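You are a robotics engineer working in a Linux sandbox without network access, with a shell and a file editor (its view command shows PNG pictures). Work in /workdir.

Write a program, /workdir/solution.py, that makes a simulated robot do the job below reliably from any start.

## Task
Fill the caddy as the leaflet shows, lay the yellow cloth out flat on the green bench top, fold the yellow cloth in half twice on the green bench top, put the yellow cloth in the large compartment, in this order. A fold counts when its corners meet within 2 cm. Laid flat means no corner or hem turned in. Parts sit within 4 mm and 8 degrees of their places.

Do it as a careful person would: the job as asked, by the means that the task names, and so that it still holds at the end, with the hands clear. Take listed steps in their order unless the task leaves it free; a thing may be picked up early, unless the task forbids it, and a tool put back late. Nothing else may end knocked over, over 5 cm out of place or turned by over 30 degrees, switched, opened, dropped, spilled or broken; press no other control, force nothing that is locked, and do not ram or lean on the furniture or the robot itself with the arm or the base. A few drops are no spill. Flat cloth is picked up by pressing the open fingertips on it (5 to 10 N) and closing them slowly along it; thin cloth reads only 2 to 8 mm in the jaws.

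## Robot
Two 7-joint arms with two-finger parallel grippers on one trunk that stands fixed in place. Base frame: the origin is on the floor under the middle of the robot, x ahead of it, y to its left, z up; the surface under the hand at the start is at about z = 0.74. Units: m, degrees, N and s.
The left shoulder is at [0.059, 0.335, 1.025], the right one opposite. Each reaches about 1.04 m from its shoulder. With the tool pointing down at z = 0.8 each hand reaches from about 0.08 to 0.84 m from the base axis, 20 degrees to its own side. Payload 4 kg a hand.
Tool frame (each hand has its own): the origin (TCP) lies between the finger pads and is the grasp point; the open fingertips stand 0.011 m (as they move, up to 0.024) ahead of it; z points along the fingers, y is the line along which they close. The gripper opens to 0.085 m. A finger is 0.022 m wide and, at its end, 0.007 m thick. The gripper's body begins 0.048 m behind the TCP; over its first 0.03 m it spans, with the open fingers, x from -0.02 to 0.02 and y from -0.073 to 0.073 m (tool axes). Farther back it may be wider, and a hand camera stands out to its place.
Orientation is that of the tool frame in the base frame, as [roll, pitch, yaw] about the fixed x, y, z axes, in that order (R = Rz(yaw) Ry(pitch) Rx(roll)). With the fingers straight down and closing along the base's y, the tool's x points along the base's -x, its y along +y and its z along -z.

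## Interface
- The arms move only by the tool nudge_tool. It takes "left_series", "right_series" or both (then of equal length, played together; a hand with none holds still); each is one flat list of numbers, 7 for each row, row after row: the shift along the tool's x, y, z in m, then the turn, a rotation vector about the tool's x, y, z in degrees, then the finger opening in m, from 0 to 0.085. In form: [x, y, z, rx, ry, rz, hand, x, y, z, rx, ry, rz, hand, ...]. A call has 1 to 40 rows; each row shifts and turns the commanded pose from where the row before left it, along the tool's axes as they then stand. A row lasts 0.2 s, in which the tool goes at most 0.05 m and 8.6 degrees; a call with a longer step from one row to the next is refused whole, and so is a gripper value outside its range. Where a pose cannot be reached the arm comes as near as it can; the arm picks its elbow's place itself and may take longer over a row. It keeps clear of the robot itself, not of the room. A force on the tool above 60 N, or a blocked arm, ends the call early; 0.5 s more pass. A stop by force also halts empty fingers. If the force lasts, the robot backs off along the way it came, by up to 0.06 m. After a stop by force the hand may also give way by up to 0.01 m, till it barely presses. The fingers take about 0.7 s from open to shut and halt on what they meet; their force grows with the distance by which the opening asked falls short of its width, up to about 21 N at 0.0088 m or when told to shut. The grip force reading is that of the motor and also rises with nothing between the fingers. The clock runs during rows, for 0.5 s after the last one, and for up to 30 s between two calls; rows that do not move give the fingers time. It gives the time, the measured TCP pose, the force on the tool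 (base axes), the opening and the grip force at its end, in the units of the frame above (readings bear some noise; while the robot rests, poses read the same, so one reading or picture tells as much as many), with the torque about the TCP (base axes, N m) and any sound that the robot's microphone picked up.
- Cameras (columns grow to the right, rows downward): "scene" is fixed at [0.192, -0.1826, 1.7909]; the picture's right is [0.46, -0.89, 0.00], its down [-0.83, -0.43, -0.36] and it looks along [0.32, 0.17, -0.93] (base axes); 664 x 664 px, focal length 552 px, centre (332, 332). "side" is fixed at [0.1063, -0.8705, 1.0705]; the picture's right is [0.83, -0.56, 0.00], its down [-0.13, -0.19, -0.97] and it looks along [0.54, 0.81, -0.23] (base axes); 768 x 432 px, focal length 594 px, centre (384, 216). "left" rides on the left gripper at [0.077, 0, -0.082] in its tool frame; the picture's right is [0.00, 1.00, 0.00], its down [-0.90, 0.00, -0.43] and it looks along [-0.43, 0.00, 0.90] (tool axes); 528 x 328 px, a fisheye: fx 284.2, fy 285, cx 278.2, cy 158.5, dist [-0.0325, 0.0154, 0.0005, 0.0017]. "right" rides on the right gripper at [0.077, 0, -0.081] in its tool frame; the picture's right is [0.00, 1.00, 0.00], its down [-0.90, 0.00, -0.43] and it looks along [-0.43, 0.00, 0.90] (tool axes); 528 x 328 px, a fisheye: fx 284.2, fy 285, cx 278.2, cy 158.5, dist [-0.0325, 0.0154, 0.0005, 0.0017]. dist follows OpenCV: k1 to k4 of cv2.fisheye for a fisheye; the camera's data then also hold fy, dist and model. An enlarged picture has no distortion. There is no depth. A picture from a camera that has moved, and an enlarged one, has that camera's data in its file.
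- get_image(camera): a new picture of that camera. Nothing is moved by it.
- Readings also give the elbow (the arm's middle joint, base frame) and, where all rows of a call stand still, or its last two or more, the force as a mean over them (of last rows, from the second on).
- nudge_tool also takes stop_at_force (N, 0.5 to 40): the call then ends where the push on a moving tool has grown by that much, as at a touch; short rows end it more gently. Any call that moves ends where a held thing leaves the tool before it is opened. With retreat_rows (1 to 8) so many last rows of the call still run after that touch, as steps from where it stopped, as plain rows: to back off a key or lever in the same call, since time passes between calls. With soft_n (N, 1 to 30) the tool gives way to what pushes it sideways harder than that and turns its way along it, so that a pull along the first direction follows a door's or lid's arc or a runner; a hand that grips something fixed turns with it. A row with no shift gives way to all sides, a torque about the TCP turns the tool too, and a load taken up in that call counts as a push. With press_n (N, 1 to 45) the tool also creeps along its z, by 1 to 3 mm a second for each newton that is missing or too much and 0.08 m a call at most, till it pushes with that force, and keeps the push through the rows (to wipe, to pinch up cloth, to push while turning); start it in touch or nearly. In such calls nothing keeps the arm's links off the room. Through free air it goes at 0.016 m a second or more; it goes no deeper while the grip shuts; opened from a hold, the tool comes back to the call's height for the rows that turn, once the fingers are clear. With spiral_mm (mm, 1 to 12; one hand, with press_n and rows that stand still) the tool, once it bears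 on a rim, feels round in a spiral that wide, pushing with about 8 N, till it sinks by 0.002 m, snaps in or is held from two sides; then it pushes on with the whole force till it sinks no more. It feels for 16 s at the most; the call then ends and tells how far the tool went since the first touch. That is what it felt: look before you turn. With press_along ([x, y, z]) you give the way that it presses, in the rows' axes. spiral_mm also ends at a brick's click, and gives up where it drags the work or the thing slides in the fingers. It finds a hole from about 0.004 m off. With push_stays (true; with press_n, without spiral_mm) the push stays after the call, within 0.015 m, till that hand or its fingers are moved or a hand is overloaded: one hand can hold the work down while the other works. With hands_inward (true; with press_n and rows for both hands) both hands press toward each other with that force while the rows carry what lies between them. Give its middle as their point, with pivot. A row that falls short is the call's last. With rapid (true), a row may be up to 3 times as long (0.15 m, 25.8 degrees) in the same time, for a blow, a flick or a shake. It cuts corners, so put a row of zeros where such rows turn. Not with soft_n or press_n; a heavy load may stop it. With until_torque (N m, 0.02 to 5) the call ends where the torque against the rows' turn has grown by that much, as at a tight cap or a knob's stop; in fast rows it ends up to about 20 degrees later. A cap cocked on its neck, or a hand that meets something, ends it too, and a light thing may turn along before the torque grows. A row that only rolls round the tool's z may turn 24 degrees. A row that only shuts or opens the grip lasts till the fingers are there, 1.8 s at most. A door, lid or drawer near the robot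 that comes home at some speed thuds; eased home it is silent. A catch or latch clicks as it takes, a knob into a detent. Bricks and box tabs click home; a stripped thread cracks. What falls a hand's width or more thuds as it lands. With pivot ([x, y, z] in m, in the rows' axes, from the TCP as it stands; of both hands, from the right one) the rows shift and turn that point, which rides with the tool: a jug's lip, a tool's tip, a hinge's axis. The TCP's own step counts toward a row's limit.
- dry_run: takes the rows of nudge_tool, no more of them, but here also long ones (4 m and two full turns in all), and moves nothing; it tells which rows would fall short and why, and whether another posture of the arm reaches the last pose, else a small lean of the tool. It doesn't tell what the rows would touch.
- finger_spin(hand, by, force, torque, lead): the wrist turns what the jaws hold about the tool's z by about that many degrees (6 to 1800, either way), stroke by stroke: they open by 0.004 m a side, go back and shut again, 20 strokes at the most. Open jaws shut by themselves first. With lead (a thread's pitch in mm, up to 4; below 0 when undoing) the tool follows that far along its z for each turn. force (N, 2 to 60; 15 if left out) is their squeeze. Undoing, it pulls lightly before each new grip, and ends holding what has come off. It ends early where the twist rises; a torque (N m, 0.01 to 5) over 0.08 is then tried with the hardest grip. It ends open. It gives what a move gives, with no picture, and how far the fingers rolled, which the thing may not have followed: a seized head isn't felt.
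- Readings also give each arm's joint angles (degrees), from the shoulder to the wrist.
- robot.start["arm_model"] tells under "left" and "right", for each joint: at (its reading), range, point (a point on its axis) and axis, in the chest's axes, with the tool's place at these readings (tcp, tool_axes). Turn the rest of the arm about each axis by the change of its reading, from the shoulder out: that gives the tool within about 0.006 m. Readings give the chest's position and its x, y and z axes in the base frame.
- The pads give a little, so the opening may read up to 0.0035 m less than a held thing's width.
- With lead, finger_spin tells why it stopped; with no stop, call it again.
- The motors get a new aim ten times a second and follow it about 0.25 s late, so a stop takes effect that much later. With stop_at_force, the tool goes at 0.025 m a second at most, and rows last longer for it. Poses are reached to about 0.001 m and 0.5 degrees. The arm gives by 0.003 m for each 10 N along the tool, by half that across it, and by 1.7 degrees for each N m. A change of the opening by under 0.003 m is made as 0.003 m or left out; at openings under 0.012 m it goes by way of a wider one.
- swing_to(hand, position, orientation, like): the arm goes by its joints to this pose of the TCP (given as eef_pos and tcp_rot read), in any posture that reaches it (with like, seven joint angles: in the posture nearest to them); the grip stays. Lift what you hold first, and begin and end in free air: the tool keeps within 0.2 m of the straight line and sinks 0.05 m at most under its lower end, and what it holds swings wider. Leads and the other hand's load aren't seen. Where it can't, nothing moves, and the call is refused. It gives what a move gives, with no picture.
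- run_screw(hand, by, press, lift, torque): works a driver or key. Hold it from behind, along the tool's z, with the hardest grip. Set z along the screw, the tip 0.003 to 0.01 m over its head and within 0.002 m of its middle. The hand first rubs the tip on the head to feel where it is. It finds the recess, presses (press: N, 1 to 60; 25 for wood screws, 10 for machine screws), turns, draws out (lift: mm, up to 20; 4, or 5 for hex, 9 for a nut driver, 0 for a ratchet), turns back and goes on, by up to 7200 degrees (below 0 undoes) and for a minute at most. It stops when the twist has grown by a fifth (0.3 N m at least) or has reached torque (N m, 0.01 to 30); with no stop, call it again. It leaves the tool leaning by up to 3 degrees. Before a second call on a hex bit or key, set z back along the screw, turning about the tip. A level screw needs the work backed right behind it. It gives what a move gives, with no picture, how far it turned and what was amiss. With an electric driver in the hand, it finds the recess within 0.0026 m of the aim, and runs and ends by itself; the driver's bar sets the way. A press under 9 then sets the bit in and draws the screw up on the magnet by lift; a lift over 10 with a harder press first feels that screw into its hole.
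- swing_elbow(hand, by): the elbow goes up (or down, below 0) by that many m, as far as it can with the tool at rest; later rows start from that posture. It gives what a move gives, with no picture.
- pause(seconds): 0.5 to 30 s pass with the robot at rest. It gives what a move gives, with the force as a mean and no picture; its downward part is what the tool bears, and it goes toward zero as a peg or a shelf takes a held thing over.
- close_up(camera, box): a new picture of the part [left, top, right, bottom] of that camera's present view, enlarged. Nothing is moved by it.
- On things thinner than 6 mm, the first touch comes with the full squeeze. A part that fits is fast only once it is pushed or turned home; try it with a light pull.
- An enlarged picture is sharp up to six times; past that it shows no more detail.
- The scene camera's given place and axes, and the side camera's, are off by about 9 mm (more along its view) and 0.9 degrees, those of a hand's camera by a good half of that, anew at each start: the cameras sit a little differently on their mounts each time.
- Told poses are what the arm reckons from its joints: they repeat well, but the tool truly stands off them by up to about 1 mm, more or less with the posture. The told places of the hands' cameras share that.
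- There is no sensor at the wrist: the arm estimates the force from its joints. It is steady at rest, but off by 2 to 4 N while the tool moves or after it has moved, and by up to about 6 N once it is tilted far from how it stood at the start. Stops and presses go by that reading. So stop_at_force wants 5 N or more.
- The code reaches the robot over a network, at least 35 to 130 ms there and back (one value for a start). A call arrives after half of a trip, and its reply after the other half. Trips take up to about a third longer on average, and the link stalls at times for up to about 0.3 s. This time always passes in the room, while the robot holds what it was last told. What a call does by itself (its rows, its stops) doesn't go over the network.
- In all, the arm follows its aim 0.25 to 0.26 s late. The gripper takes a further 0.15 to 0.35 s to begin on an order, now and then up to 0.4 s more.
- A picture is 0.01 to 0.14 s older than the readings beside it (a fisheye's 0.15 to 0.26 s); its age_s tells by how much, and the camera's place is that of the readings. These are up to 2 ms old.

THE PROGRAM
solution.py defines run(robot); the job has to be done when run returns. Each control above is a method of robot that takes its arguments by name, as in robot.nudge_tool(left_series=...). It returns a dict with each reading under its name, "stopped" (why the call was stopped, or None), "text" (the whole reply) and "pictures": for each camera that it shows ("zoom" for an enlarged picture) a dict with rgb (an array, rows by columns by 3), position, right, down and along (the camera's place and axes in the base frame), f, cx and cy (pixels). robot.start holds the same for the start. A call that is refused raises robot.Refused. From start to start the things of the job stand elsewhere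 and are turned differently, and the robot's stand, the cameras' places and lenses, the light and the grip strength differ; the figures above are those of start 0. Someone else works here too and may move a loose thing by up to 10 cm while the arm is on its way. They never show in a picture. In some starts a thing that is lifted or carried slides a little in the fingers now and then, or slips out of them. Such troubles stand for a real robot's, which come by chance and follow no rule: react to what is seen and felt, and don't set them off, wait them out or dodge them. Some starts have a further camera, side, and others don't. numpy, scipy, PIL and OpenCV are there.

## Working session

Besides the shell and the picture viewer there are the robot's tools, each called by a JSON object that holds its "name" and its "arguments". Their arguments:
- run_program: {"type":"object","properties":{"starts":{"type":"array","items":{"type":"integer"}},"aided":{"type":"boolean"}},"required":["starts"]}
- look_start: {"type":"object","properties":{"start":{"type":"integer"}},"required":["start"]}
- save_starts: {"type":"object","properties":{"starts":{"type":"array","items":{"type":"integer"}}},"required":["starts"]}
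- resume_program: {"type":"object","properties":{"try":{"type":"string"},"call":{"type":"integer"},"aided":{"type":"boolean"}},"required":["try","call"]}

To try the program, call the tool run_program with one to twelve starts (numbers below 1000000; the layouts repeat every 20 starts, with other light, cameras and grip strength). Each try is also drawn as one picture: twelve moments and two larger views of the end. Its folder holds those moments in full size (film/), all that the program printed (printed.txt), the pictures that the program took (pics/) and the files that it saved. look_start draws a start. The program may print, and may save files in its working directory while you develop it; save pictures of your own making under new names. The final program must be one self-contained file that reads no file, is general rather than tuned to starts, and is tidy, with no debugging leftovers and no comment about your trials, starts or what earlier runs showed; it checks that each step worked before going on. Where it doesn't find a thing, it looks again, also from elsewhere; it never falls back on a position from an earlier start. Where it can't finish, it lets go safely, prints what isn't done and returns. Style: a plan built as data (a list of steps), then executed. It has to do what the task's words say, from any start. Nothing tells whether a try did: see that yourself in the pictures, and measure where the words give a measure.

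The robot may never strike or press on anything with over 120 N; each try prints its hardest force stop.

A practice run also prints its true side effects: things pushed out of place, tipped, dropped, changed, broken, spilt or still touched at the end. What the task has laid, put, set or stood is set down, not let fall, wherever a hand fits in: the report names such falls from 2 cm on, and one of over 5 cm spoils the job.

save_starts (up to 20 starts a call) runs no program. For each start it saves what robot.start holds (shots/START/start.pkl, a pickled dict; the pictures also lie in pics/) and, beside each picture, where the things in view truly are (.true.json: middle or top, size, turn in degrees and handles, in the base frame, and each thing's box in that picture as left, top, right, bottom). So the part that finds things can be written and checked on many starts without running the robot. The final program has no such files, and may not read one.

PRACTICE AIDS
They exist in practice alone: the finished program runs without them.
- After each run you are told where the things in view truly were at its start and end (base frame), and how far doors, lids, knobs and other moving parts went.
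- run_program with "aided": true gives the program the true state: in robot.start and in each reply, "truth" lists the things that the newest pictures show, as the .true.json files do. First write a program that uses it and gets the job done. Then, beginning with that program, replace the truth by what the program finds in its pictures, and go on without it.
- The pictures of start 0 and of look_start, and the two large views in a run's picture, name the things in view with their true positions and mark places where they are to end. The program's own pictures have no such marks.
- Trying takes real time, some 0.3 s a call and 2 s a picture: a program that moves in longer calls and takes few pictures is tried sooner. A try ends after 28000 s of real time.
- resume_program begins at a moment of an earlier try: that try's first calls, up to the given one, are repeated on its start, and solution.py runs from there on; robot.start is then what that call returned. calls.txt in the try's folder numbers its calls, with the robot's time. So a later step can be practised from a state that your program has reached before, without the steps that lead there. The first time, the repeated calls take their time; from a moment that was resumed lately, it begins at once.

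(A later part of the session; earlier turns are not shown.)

View /workdir/runs/151_start154/film.png

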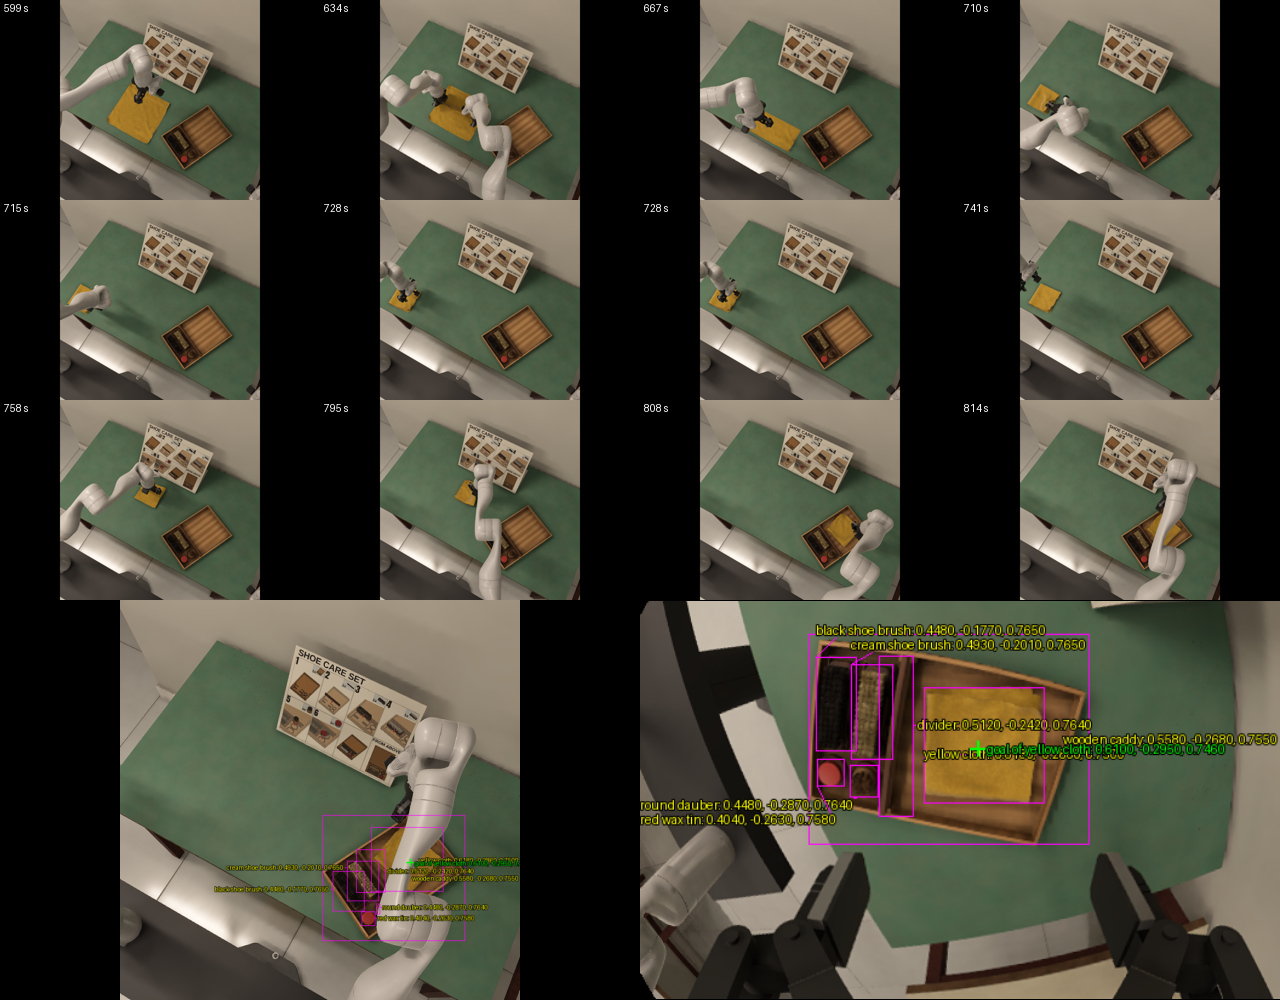

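```bash
cd /workdir; cat dev/src/80_cloth.py
```

```text
# ---------------------------------------------------------------- spreading, folding and stowing the cloth

TRAIL = Lay(0.36, 0.2, face=-1, course=(
    (0.418, 0, 0.378, 65, 90), (0.202, 0, 0.18, 40, 67), (0.018, 0, 0.01, 0, 20),
    (0.012, 0.021, 0.01, 0, 20), (0.005, -0.021, 0.01, 0, 20), (0, 0, 0.01, 0, 20)))
FETCH = Lay(0.26, 0.2, face=-1, hoist=True, course=((0.32, 0, 0.31, 65, 90), (0.15, 0, 0.13, 40, 67), (0, 0, 0.01, 0, 20)))
SPREAD = Lay(0.275, CLOTH_SIDE, face=-1, course=(
    (0.355, 0, 0.292, 65, 90), (0.275, 0, 0.255, 58, 86), (0.143, 0, 0.138, 40, 63), (0.03, 0, 0.008, 0, 12),
    (0.02, 0.035, 0.008, 0, 12), (0.008, -0.035, 0.008, 0, 12), (0, 0, 0.008, 0, 12)))
FIRST_FOLD = Lay(0.135, CLOTH_SIDE, hoist=True, course=(
    (0.235, 0, 0.153, 65, 90), (0.135, 0, 0.115, 58, 86), (0.062, 0, 0.068, 40, 76), (0, 0, 0.013, 0, 38)))
OVERHANG, BITE, ASIDE, SWING = 0.025, 0.019, 0.03, 0.028
FLAP = CLOTH_SIDE / 2 - BITE
HALF_DIAGONAL, JUT = CLOTH_SIDE / np.sqrt(8), 0.04
FLAT = Lay(0.0, 0.0, course=())
STOW = Lay(0.125, 0.147, course=((0.3, 0, 0.065, 0, 35), (0.17, 0, 0.065, 0, 35), (0.08, 0, 0.045, 0, 30), (0, 0, 0.017, 0, 13)))
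FAR_STOW = replace(STOW, course=(*STOW.course[:2], (0.08, 0, 0.045, 0, 15), (0, 0, 0.017, 0, 0)))
WHOLE = np.array([CLOTH_SIDE, CLOTH_SIDE])
TOLERANCE = 0.0125      # how far the outline may fall short of a rectangle's
ANY_DROOP = 0.06        # how much more where a corner hangs over the bench's end
CORNER_GAP = CLOTH_SIDE - np.sqrt(2) * NIP_DEPTH
# For cloth in so many layers: the least and the most that its outline measures when it lies neatly.
NEAT = {1: ((0.284, 0.284), (0.306, 0.306)), 2: ((0.284, 0.141), (0.307, 0.156)), 4: ((0.143, 0.143), (0.1605, 0.158))}


def second_fold(hand):
    """The Lay that turns the doubled cloth's end over in an arc, which swings out toward its closed side."""
    arc = []
    for angle in range(20, 161, 20):
        swing = SWING * np.interp(angle, (0, 60, 120, 160), (0, 0.3, 1, 0.6))
        back, height = np.sqrt(FLAP ** 2 - swing ** 2) * toward(angle)
        arc.append((FLAP + back, -hand * swing, 0.004 + height, 0, max(-45, min(angle - 90, 58))))
    return Lay(FLAP, CLOTH_SIDE / 2, ((2 * FLAP, 0, 0.012, 0, -45), *arc, (0, 0, 0.024, 0, 58)), face=-1, lift=0.014)


class Spoilt(Exception):
    """The cloth has to be laid out anew."""


class Folder:
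    """Spreads the cloth, folds it and puts it into the caddy."""

    GOES = 60

    def __init__(self, place):
        self.place, self.rig, self.bench = place, place.rig, place.bench
        self.planner = Planner(place)
        self.dice = np.random.default_rng(0)
        self.home = self.find_home()
        self.where = Spot(self.bench.cloth.middle(self.home), 90.0)
        self.views, self.sheet, self.layers = [], None, 0
        self.last = None                # the Move by which it was laid
        self.closed = None              # the way from its middle to the side that its last fold has closed
        self.hand = 0                   # 1 or -1, for the two mirror images in which it can lie folded twice
        self.misses = []                # where the fingers got no hold since it was laid
        self.wiped = []                 # the Lacks that were wiped since then

    def find_home(self):
        """The middle of the roomiest place on the bench that is handy for both arms."""
        grid = block(np.arange(0.35, 0.7, 0.01), np.arange(-0.2, 0.4, 0.01), [0.0])[:, :2]
        room = np.minimum(self.planner.room(grid), self.bench.inset(grid))
        return grid[np.argmin(length(grid - (0.5, 0.05)) + 3 * np.maximum(0.22 - room, 0))]

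    # ---- looking

    def see(self, floor=BENCH):
        """The cloth as it lies now."""
        for shift in ((0.0, 0.0), (-0.06, 0.03), None):
            self.sheet = self.look(floor)
            if self.sheet is not None:
                note(self,self.sheet)
                return self.sheet
            if shift is not None:
                self.place.survey(shift)
                self.where = replace(self.where, xy=self.bench.cloth.middle(self.home))
        raise Trouble("the cloth is not in sight")

    def look(self, floor):
        """The cloth, if it is about where it was, from as many views as it takes to see all its outline."""
        arm = self.rig.left if self.where.xy[1] > -0.05 else self.rig.right
        heading = min((self.where.yaw + 90, self.where.yaw - 90), key=lambda h: abs(wrap(h - arm.aim.heading)))
        views, target = [], self.where.xy
        for _ in range(4):
            views.append(self.place.look_at(arm, at_height(target, BENCH), 0.46, heading, None))
            sheet = self.outline(views, floor, 0.45, 0.002)
            if sheet is None:
                return None
            pixels = views[-1].project(at_height(sheet.line, floor))
            box = np.clip([pixels.min(0) - 16, pixels.max(0) + 16], 0, views[-1].rgb.shape[1::-1])
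            views[-1:] = [self.place.eyes[arm].look(box.ravel()), views[-1]]
            self.where = sheet.spot
            if not len(sheet.unseen):
                break
            target = (sheet.spot.xy + sheet.unseen.mean(0)) / 2
        self.views = views
        return self.outline(views, floor, 0.26, 0.001)

    def inspect(self):
        """The spread cloth as seen from over two of its hems, so that raised corners show how far in they stand."""
        heading, views = 90 + wrap(self.where.yaw - 90, 90), self.views[1::2]
        for way in (1, -1):
            target = self.where.xy + way * 0.25 * toward(heading)
            arm = self.rig.left if target[1] > -0.2 else self.rig.right
            views.append(self.place.look_at(arm, at_height(target, BENCH), 0.42, heading + 90 - 90 * arm.sign, pitch=-15))
        self.sheet = self.outline(views, BENCH, 0.26, 0.001) or self.sheet
        note(self,self.sheet)
        return self.sheet

    def outline(self, views, floor, reach, cell):
        chart = Chart(views, floor + 0.003, self.where.xy, reach, cell)
        lines = chart.outlines(is_yellow(chart))
        return Sheet(chart, lines[0]) if lines and area(lines[0]) > 0.004 else None

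    def has_moved(self, sheet, arms):
        """Whether the hands' cameras show the cloth anywhere else than where it was seen."""
        chart = Chart([self.place.eyes[arm].look(None) for arm in arms], BENCH + 0.003, self.where.xy, 0.3, 0.002)
        gaps = sheet.patch.gap(chart.points)
        astray = (is_green(chart) & (gaps < -0.007)) | (is_yellow(chart) & (gaps > 0.03))
        log('  astray',int(astray.sum()*4))
        return astray.sum() * chart.cell ** 2 > 0.0006

    # ---- handling

    def come_over(self, poses, opening):
        """Brings hands to their poses over the cloth, and makes sure that it is still there."""
        for arm in set(self.place.arms) - set(poses):
            self.place.park(arm)
        sheet, self.sheet = self.sheet, None
        for arm in sorted(poses, key=lambda arm: length(arm.aim.pos[:2] - self.where.xy)):
            self.place.reach(arm, poses[arm], opening=opening, speed=0.24, still=2)
        if self.layers and sheet is not None and self.has_moved(sheet, poses):
            raise Mishap("it is not where it was")

    def stroke(self, holds, openings):
        """Sets the fingertips down and runs them through these openings."""
        self.rig.move({hold.arm: [hold.on_bench(0.006, openings[0])] for hold in holds}, speed=0.15)
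        asked = [openings[0]] * 3 + list(openings) + [openings[-1]] * 2
        reached = [openings[0]] * 5 + list(openings)
        self.rig.play({hold.arm: [(hold.on_bench(0.006, now), next_) for now, next_ in zip(reached, asked)]
                       for hold in holds}, press_n=holds[0].nip.press)

    @staticmethod
    def holding(move):
        return all(hold.nip.wad[0] < hold.arm.width < hold.nip.wad[1] for hold in move.holds)

    def run(self, *keys, **options):
        """Runs the hands through key poses; returns why they stopped, or None."""
        return self.rig.move({arm: [poses[arm] for poses in keys] for arm in keys[0]}, short=True, **options)

    def shake_off(self, poses, **options):
        """Takes the hands to poses, also where cloth leaves the fingers on the way."""
        for _ in range(3):
            if not let_slip(self.run(poses, **options)):
                break

    def carry(self, move, keys, **options):
        """Runs the held cloth through key poses."""
        stopped = self.run(*keys, **options)
        if not self.holding(move):
            raise Mishap("it slipped out of the fingers")
        if stopped or any(length(arm.pose.pos - pose.pos) > 0.02 for arm, pose in keys[-1].items()):
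            self.planner.barred.append(move)
            log('STOPPED',stopped,[round(length(arm.pose.pos-pose.pos),3) for arm,pose in keys[-1].items()])
            raise Mishap("the hands did not get through with it")

    def gather(self, holds):
        """Closes the fingers along the cloth and takes the push off them."""
        span = holds[0].nip.span
        self.stroke(holds, np.linspace(span, 0.0, int(span / 0.0065) + 2))
        w=[h.arm.width for h in holds]
        self.rig.play({hold.arm: [(hold.arm.aim.shifted(0.001 * min(row, 6) * UP), 0.0) for row in range(1, 9)]
                       for hold in holds})
        log('  gathered',w,[h.arm.width for h in holds])

    def pinch(self, move):
        """Pinches the cloth up under the hands and lifts it a little."""
        self.gather(move.holds)
        if self.holding(move):
            self.run(move.over_nips(0.05), speed=0.1)
        log('  lifted',[], [h.arm.width for h in move.holds])
        if not self.holding(move):
            self.misses += [hold.nip.point for hold in move.holds if hold.arm.width <= hold.nip.wad[0]]
            self.let_go(move)
            raise Mishap("the fingers did not get hold of it")

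    def let_go(self, move):
        """Lets go of the cloth where it was taken up."""
        self.shake_off(move.over_nips(0.012), speed=0.1)
        self.rig.grip({hold.arm: 0.03 for hold in move.holds}, 3)
        self.shake_off(move.over_nips(0.1))

    def put_back(self, move):
        """Sets what the hands still hold down in the middle of the bench."""
        shift = self.home - np.mean([hold.nip.point for hold in move.holds], 0)
        move = replace(move, holds=[replace(hold, nip=replace(hold.nip, point=hold.nip.point + shift, floor=0.0))
                                    for hold in move.holds])
        self.where = replace(self.where, xy=self.home)
        self.last, self.misses, self.wiped = None, [], []
        self.shake_off({hold.arm: hold.arm.aim.at(max(hold.arm.aim.pos[2], BENCH + 0.09)) for hold in move.holds})
        self.shake_off(move.approach()[0])
        self.let_go(move)

    def tauten(self, move, gap):
        """Draws the hands apart till the cloth is taut, to this gap at most; returns the Move with the gap reached."""
        stopped = self.run(replace(move, gap=gap).poses(move.lay.course[0]), speed=0.03, stop_at_force=6)
        tips = [hold.arm.pose.pos + fingertip(0.0) * hold.arm.pose.axes[:, 2] for hold in move.holds]
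        log('  taut',bool(stopped),round(move.gap,3),round(length(tips[0]-tips[1]),3))
        return replace(move, gap=min(length(tips[0] - tips[1]) - 0.004 * bool(stopped), gap))

    def release(self, move):
        """Opens the leaning fingers so that the lower one stays where it is, and draws them away."""
        lay = move.lay
        rise = 0.55 * toward(lay.course[-1][-1])[1]
        steps = list(zip((0, 0, 0.008, 0.016, 0.024), (0.008, 0.016, 0.024, 0.024, 0.024)))
        self.rig.play({hold.arm: [(hold.arm.aim.shifted(rise * now * UP), asked) for now, asked in steps]
                       for hold in move.holds})
        for stage in lay.parting:
            self.shake_off(move.poses(stage, 0.024), speed=0.1)
        self.where = Spot(move.lane.place([lay.hang / 2 - 0.01, 0.0]), move.lane.yaw + 90 * (lay.width > lay.hang))
        self.last, self.misses, self.wiped = move, [], []

    def perform(self, move, gap=0.0):
        """Takes the cloth up, draws it out to a gap, lays it along its lane and lets go of it."""
        log('move',[(h.arm.side,h.facing,h.pitch,h.nip.point.round(3).tolist()) for h in move.holds],round(move.gap,3),move.lane.xy,round(move.lane.yaw),'face',move.lay.face)
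        MOVES.append((len(SHOTS),[(h.nip.point,h.nip.inward) for h in move.holds],move.lane.xy,move.lane.yaw))
        span = move.holds[0].nip.span
        self.come_over(move.over_nips(0.06, span), span)
        self.transfer(self.planner.confirm(move), gap)

    def transfer(self, move, gap=0.0):
        """Performs a Move with the hands already over its Nips."""
        self.pinch(move)
        try:
            self.carry(move, [*move.approach(), move.poses(move.lay.course[0])], speed=0.15, still=2)
            drawn = self.tauten(move, gap) if gap > move.gap + 0.002 else move
            self.carry(drawn, [drawn.poses(stage) for stage in move.lay.course[1:]], speed=0.1, still=1)
            log('  laid',[h.arm.width for h in move.holds],*[h.arm.force.round() for h in move.holds])
        except Mishap:
            self.put_back(move)
            raise
        self.release(drawn)

    # ---- spreading

    def missed(self, nip):
        """How often the fingers have got no hold about there."""
        return sum(length(nip.point - point) < 0.025 for point in self.misses)

    @staticmethod
    def pairs(sheet):
        """Pairs of Nips worth lifting the cloth by: (worth, left Nip, right Nip, gap to draw them out to)."""
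        for one, other in itertools.permutations(sheet.corners, 2):
            chord = one.tip - other.tip
            body = unit(-across(chord))
            if (sheet.line.mean(0) - one.tip) @ body > 0 and 0.17 < length(chord) < CLOTH_SIDE + 0.008:
                square = min(one.inward @ unit(body - unit(chord)), other.inward @ unit(body + unit(chord)))
                worth = one.trust * other.trust * np.exp(square - 1)
                yield worth, Nip.at_corner(one, -45), Nip.at_corner(other, 45), CORNER_GAP + 0.003
        for corner, way in itertools.product(sheet.corners, (1, -1)):
            run = min(sheet.straight(corner, way) - 0.02, 0.25)
            if run > 0.16:
                nips = (Nip.at_corner(corner, -45 * way), Nip.at_hem(*sheet.hem_point(corner, way, run)))
                yield (0.12 * corner.trust * run / CLOTH_SIDE, *nips[::way], 0.0)

    def hang_out(self, sheet):
        """Lifts the cloth by two promising places and lays it out again; tells whether there are any."""
        pairs = [(worth * 0.3 ** (self.missed(left) + self.missed(right)), left, right, gap)
                 for worth, left, right, gap in self.pairs(sheet)]
        options = [(worth * weight * self.dice.uniform(0.75, 1.0), face, *rest) for worth, *rest in pairs
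                   for face, weight in ((-1, 1.0), (1, 0.3 if sheet.cover > 0.8 else 0.65)) if worth > 0.04]
< truncated lines 271-328 >
...min([0.055, *before]) - 0.004

    def spread(self):
        covers, self.layers, self.wiped = [], 0, []
        for _ in range(self.GOES):
            try:
                sheet = self.see()
                if sheet.lacks(WHOLE)[0].depth < TOLERANCE:
                    sheet = self.inspect()
                lacks = sheet.lacks(WHOLE)
                log('  lacks',[(round(l.depth*1000,1),'R'*int(l.ruffled),(t:=truth('cloth')) and [(round(1000*(0.2072-length(np.array(c[:2])-sheet.spot.xy))),round(1000*(c[2]-BENCH))) for c in t['own_corners'] if length(np.array(c[:2])-l.point)<0.05]) for l in lacks[:5]])
                if sheet.cover > 0.8 and len(self.wiped) < 6 and self.wipe(list(filter(self.worth_wiping, lacks))[:3]):
                    continue
                if lacks[0].depth < TOLERANCE:
                    return
                covers.append(sheet.cover)
                stuck = len(covers) > 2 and max(covers[-2:]) < min(covers[-3] + 0.05, 0.75)
                if stuck or sheet.cover < 0.33 or not self.hang_out(sheet):
                    covers = []
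                    self.toss(sheet)
            except Mishap as mishap:
                print(f"cloth: {mishap}")
                log('MISHAP',mishap)
                self.place.retire()
        raise Trouble("the cloth does not come to lie flat")

    # ---- folding

    def expect(self, layers, floor=BENCH, slack=0.0):
        """Looks at the cloth, which should lie neatly in so many layers, give or take some slack."""
        sheet = self.sheet if self.sheet is not None else self.see(floor)
        least, most = NEAT[layers]
        lack = sheet.lacks(WHOLE / {1: (1, 1), 2: (1, 2), 4: (2, 2)}[layers])[0].depth
        fill = area(sheet.line) / sheet.size.prod()
        log('expect',layers,(sheet.size*1000).round(),'lack',round(lack*1000),'fill %.3f'%fill)
        if max(*(least - sheet.size), *(sheet.size - most), lack - TOLERANCE, (0.93 - fill) * CLOTH_SIDE / 2) > slack:
            raise Spoilt("it does not lie as it should")
        self.layers = layers
        return sheet

    def fold_once(self):
        """Pinches the flat cloth up along its middle with both hands and lays it down doubled."""
        sheet, gap, options = self.expect(1), CLOTH_SIDE - 0.037, []
        spot, lacks = sheet.spot, sheet.lacks(WHOLE)
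        for trail in (toward(spot.yaw + turn) for turn in (0, 90, 180, 270)):
            nips = [Nip.at_crease(spot.xy + side * gap / 2 * across(trail), trail) for side in (1, -1)]
            move = self.planner.move_home(nips, gap * 1.023, FIRST_FOLD, self.home)
            if move is not None:
                curled_below = self.last is not None and trail @ toward(self.last.lane.yaw) > -0.5
                short_below = max(lack.depth for lack in lacks if (lack.point - spot.xy) @ trail < 0)
                options.append((sum(abs(hold.pitch) for hold in move.holds) + abs(wrap(move.lane.yaw - bearing(trail))) / 10
                                + 10 * curled_below + 8000 * max(short_below - 0.006, 0) + self.dice.uniform(0, 5), move))
        if not options:
            raise Spoilt("the hands cannot reach its middle")
        move = min(options, key=lambda option: option[0])[1]
        log('fold 1 along last trail',self.last and round(move.holds[0].nip.inward@toward(self.last.lane.yaw),1))
        self.perform(move)
        self.closed = -toward(self.last.lane.yaw)
        self.expect(2)

    def plan_slide(self, start, goal, size):
        """A Slide of the folded cloth from one Spot to another that keeps clear of things, or None."""
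        rim = block(*(np.linspace(-0.5, 0.5, 5) * side for side in size), [0.0])
        for share in np.linspace(0.15, 1, 7):
            passing = Spot(start.xy + share * (goal.xy - start.xy), start.yaw + share * wrap(goal.yaw - start.yaw))
            if self.planner.room(passing.place(rim)).min() < 0.0:
                return None
        for turn in (0, 90):
            nip = Nip(start.xy, toward(start.yaw + turn), span=0.084, still=0.0, press=6)
            move = self.planner.move((nip,), 0.0, lambda _: [(0.0, FLAT, replace(goal, yaw=goal.yaw + turn))], Slide)
            if move is not None:
                return move
        return None

    def slide(self, move):
        """Presses the open fingertips on the folded cloth and slides it along."""
        arm, nip = move.holds[0].arm, move.holds[0].nip
        turn = wrap(move.lane.yaw - bearing(nip.inward))
        log('slide',arm.side,move.holds[0].facing,move.holds[0].pitch,nip.point,move.lane.xy,round(turn))
        self.come_over(move.over_nips(0.06), nip.span)
        self.planner.confirm(move)
        self.run(move.over_nips(0.008), speed=0.1, still=1)
        count = min(int(max(length(move.lane.xy - nip.point) / 0.022, abs(turn) / 5)) + 3, 32)
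        shares = [0.0] * 6 + [*eased(count), 1.0, 1.0]
        self.rig.bear_down(arm, [move.over_nips(0.008, share=share)[arm] for share in shares], nip.press)
        self.where = Spot(move.lane.xy, self.where.yaw + turn)
        self.closed = toward(bearing(self.closed) + turn)
        self.shake_off(move.over_nips(0.06, share=1.0))

    def plan_flip(self, strip):
        """The Flip for the doubled cloth at a Spot that points out over the bench's end, or None if it lies amiss."""
        end = self.bench.left_end()
        overhang = end.local(strip.place([CLOTH_SIDE / 2, 0.0]))[0]
        if -0.0025 < overhang - OVERHANG < 0.005 and abs(wrap(strip.yaw - end.yaw)) < 5:
            lane = replace(strip, xy=strip.place([-FLAP, self.hand * ASIDE]))
            nip = Nip(lane.place([2 * FLAP, 0.0]), -toward(lane.yaw), span=0.06, wad=(0.0016, 0.006))
            return self.planner.at_end(Flip, nip, second_fold(self.hand), lane)
        return None

    def slide_to_end(self, strip):
        """Slides the doubled cloth to where its end juts a little over the bench's left end."""
        end = self.bench.left_end()
        goals = [replace(end, xy=end.place([OVERHANG + 0.001 - CLOTH_SIDE / 2, aside])) for aside in np.arange(-0.3, 0.3, 0.02)]
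        goals = [goal for goal in goals if self.bench.inset(goal.xy) > CLOTH_SIDE / 4 + 0.015]
        for goal in sorted(goals, key=lambda goal: abs(goal.xy[0] - 0.43) + self.dice.uniform(0, 0.02))[:8]:
            move = self.plan_flip(goal) and self.plan_slide(strip, goal, (CLOTH_SIDE, CLOTH_SIDE / 2))
            if move is not None:
                return self.slide(move)
        raise Spoilt("no hand can slide it to the bench's end")

    def turn_over(self, move):
        """Takes hold of the jutting end, with one finger under both layers, and lays it on the other end."""
        arm, span, height = move.holds[0].arm, move.holds[0].nip.span, move.lay.course[0][2]
        log('flip',move.holds[0].facing,move.holds[0].pitch,move.lane.xy,round(move.lane.yaw))
        self.come_over(move.over_nips(0.07), span)
        self.planner.confirm(move)
        if not self.run(*move.approach(), speed=0.1, still=1) and not self.run(move.scoop(0.0, height, span), speed=0.06, still=2):
            log('  under',arm.force)
            openings = [span, span, *np.linspace(span, 0.0, 9), 0.0, 0.0, 0.0, 0.0]
            self.rig.play({arm: [(move.scoop(0.0, height, now)[arm], next_) for now, next_ in zip(openings, openings[2:])]})
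        log('  lifted',[], [arm.width])
        if not self.holding(move):
            self.rig.grip({arm: 0.02}, 2)
            self.shake_off(move.over_nips(0.07), speed=0.1)
            raise Mishap("the fingers did not get hold of it")
        self.carry(move, [move.poses(stage) for stage in move.lay.course[1:]], speed=0.09, still=2)
        log('  laid',arm.width,arm.force)
        self.release(move)

    def fold_again(self):
        """Folds the doubled cloth from one end; a pinch from above would get the upper layer only."""
        whole = max(self.expect(2, slack=0.012).size[0], CLOTH_SIDE + 0.003)
        for _ in range(4):
            sheet = self.expect(2, slack=0.012)
            self.bench.sight_end(self.views, sheet.spot.xy)
            yaw = self.bench.left_end().yaw + wrap(sheet.spot.yaw - self.bench.left_end().yaw, 180)
            strip = Spot(sheet.spot.xy + (whole - sheet.size[0]) / 2 * toward(yaw), yaw)
            log('  overhang',round(1000*self.bench.left_end().local(strip.place([CLOTH_SIDE / 2, 0.0]))[0],1),round(yaw,1),'true centre',(t:=truth('cloth')) and (1000*strip.local(t['own_corners'])).round().tolist())
            self.hand = np.sign(cross2(self.closed, toward(yaw)))
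            move = self.plan_flip(strip)
            if move is not None:
                self.turn_over(move)
                self.closed = toward(yaw)
                for side in (-self.hand, self.hand):
                    edge = strip.place([0.022 - CLOTH_SIDE / 2, side * CLOTH_SIDE / 4])
                    self.wipe([Lack(edge, toward(yaw - 90 * side), 0.03, True)])
                self.expect(4)
                return
            self.slide_to_end(strip)
        raise Spoilt("it does not come to lie at the bench's end")

    def quarter(self, slack=0.0):
        """The twice folded cloth's Spot, which points from its crease to its hems, and the middle of that crease."""
        sheet = self.expect(4, slack=slack)
        spot = replace(sheet.spot, yaw=bearing(-self.closed) + wrap(sheet.spot.yaw - bearing(-self.closed), 90))
        along, aside = spot.local(sheet.line).T
        return spot, spot.place([along[np.abs(aside) < 0.02].min(), 0.0])

    def smooth_corners(self):
        """Slides the folded cloth's four corners over the bench's end and bends them down, so that they lie close."""
        start, end = self.quarter(ANY_DROOP)[0], self.bench.left_end()
        goals = [replace(end, xy=end.place([JUT - HALF_DIAGONAL, aside])) for aside in np.arange(-0.3, 0.3, 0.02)]
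        goals = [goal for goal in goals if self.bench.inset(goal.place([-0.07, 0.0])) > HALF_DIAGONAL + 0.005]
        for roll, goal in itertools.product((55, 48, 40), sorted(goals, key=lambda goal: length(goal.xy - start.xy))[:8]):
            nip = Nip(goal.place([HALF_DIAGONAL - JUT - 0.009, 0.0]), -toward(goal.yaw), span=0.037, press=6)
            bend = self.planner.at_end(Bend, nip, replace(FLAT, course=((0, 0, 0, 0, roll),)), goal)
            slide = bend and self.plan_slide(start, replace(goal, yaw=goal.yaw + 45 * self.hand), WHOLE / 2)
            if slide is not None:
                self.slide(slide)
                return self.bend(bend)

    def bend(self, move):
        arm = move.holds[0].arm
        log('bend',move.lay.course[-1][-1],move.holds[0].facing,move.holds[0].pitch,move.lane.xy)
        self.come_over(move.over_nips(0.06), 0.0)
        self.planner.confirm(move)
        self.stroke(move.holds, np.linspace(0.0, move.holds[0].nip.span, 6))
        rest = arm.aim.pos - move.bowed(0)[arm].pos
        log('  rest',rest,arm.force,arm.width)
        self.rig.play({arm: [(move.bowed(share)[arm].shifted(rest), arm.opening) for share in (*eased(10), 1, 1)]})
        log('  bowed',arm.force,arm.width)
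        for poses in move.keys()[2:]:
            self.shake_off(poses, speed=0.12)

    # ---- stowing

    def towing_lanes(self, start):
        """Lanes across the large compartment to which the cloth can be towed from a point: (cost, Lay, lane)."""
        caddy, lanes = self.bench.caddy, []
        middle = caddy.place(COMPARTMENT[0])
        for turn, skew in itertools.product((0, 90, 180, 270), (0, 6, -6, 12, -12)):
            yaw = caddy.yaw + turn + skew
            lane = Spot(middle - 0.052 * toward(yaw), yaw)
            head = lane.place(STOW.course[0][:2])
            path = np.vstack([np.linspace(start, head, 10), np.linspace(head, middle, 5)])
            room = min(self.bench.leaflet.gap(path).min() - 0.04, self.bench.inset(path).min())
            bend = abs(wrap(bearing(start - head) - yaw))
            if room > 0.02 and bend < 100:
                cost = bend / 200 + abs(skew) / 80 + 6 * max(0.09 - room, 0)
                lanes += [(cost, STOW, lane), (cost + 0.25, FAR_STOW, lane)]
        return lanes

    def plan_tow(self, crease, inward):
        """The Tow that takes the folded cloth by its crease into the large compartment, or None."""
        depth = 0.03 + 0.004 * (len(self.misses) % 3)
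        nip = Nip(crease + depth * inward, inward, span=depth + 0.011, wad=(0.0027, 0.012), roll=9, press=9)
        return self.planner.move((nip,), 0.0, lambda _: self.towing_lanes(nip.point), Tow)

    def slide_to_caddy(self):
        """Slides the folded cloth to a clear place near the caddy and turns it with its crease ahead."""
        start, _ = self.quarter(ANY_DROOP)
        grid = block(np.arange(0.25, 0.75, 0.025), np.arange(-0.35, 0.45, 0.025), [0.0])[:, :2]
        room = np.minimum(self.planner.room(grid), self.bench.inset(grid) + 0.02)
        berths = []
        for point, clear in zip(grid[room > 0.13], room[room > 0.13]):
            for cost, _, lane in sorted(self.towing_lanes(point), key=lambda lane: lane[0])[:1]:
                way = point - lane.place(STOW.course[0][:2])
                berths.append((cost + abs(length(way) - 0.14) + 3 * max(0.15 - clear, 0), Spot(point, bearing(way))))
        berths = [berth for _, berth in sorted(berths, key=lambda berth: berth[0])]
        for berth in berths[:30:3] + berths[30::12]:
            move = (self.plan_tow(berth.place([-CLOTH_SIDE / 4, 0.0]), toward(berth.yaw))
                    and self.plan_slide(start, berth, WHOLE / 2))
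            if move is not None:
                return self.slide(move)
        raise Spoilt("no hand can slide it toward the caddy")

    def stow(self):
        """Takes the folded cloth by its crease and tows it over the wall into the large compartment."""
        self.place.sight_caddy()
        self.sheet = None
        spot, crease = self.quarter(0.004)
        move = self.plan_tow(crease, toward(spot.yaw))
        if move is None:
            self.slide_to_caddy()
            raise Mishap("it lay out of reach")
        self.perform(move)

    def tuck_in(self):
        """Makes sure that the cloth lies folded in the large compartment, and slides it off the walls."""
        spot, caddy = self.expect(4, CADDY_FLOOR, 0.025).spot, self.bench.caddy
        room = self.bench.compartment_room(self.outline(self.views, CADDY_TOP, 0.2, 0.002).line).min()
        log('  room',round(room*1000))
        if room > -0.002:
            return
        for turn in (0, 90):
            nip = Nip(spot.xy, toward(spot.yaw + turn), span=0.07, still=0.0, floor=CADDY_FLOOR - BENCH, press=5)
            lane = Spot(caddy.place(COMPARTMENT[0]), spot.yaw + turn + wrap(caddy.yaw - spot.yaw, 90))
            move = self.planner.move((nip,), 0.0, lambda _: [(0.0, FLAT, lane)], Slide)
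            if move is not None:
                self.slide(move)
                raise Mishap("it lay against a wall")
        raise Spoilt("it does not lie within the compartment")
```

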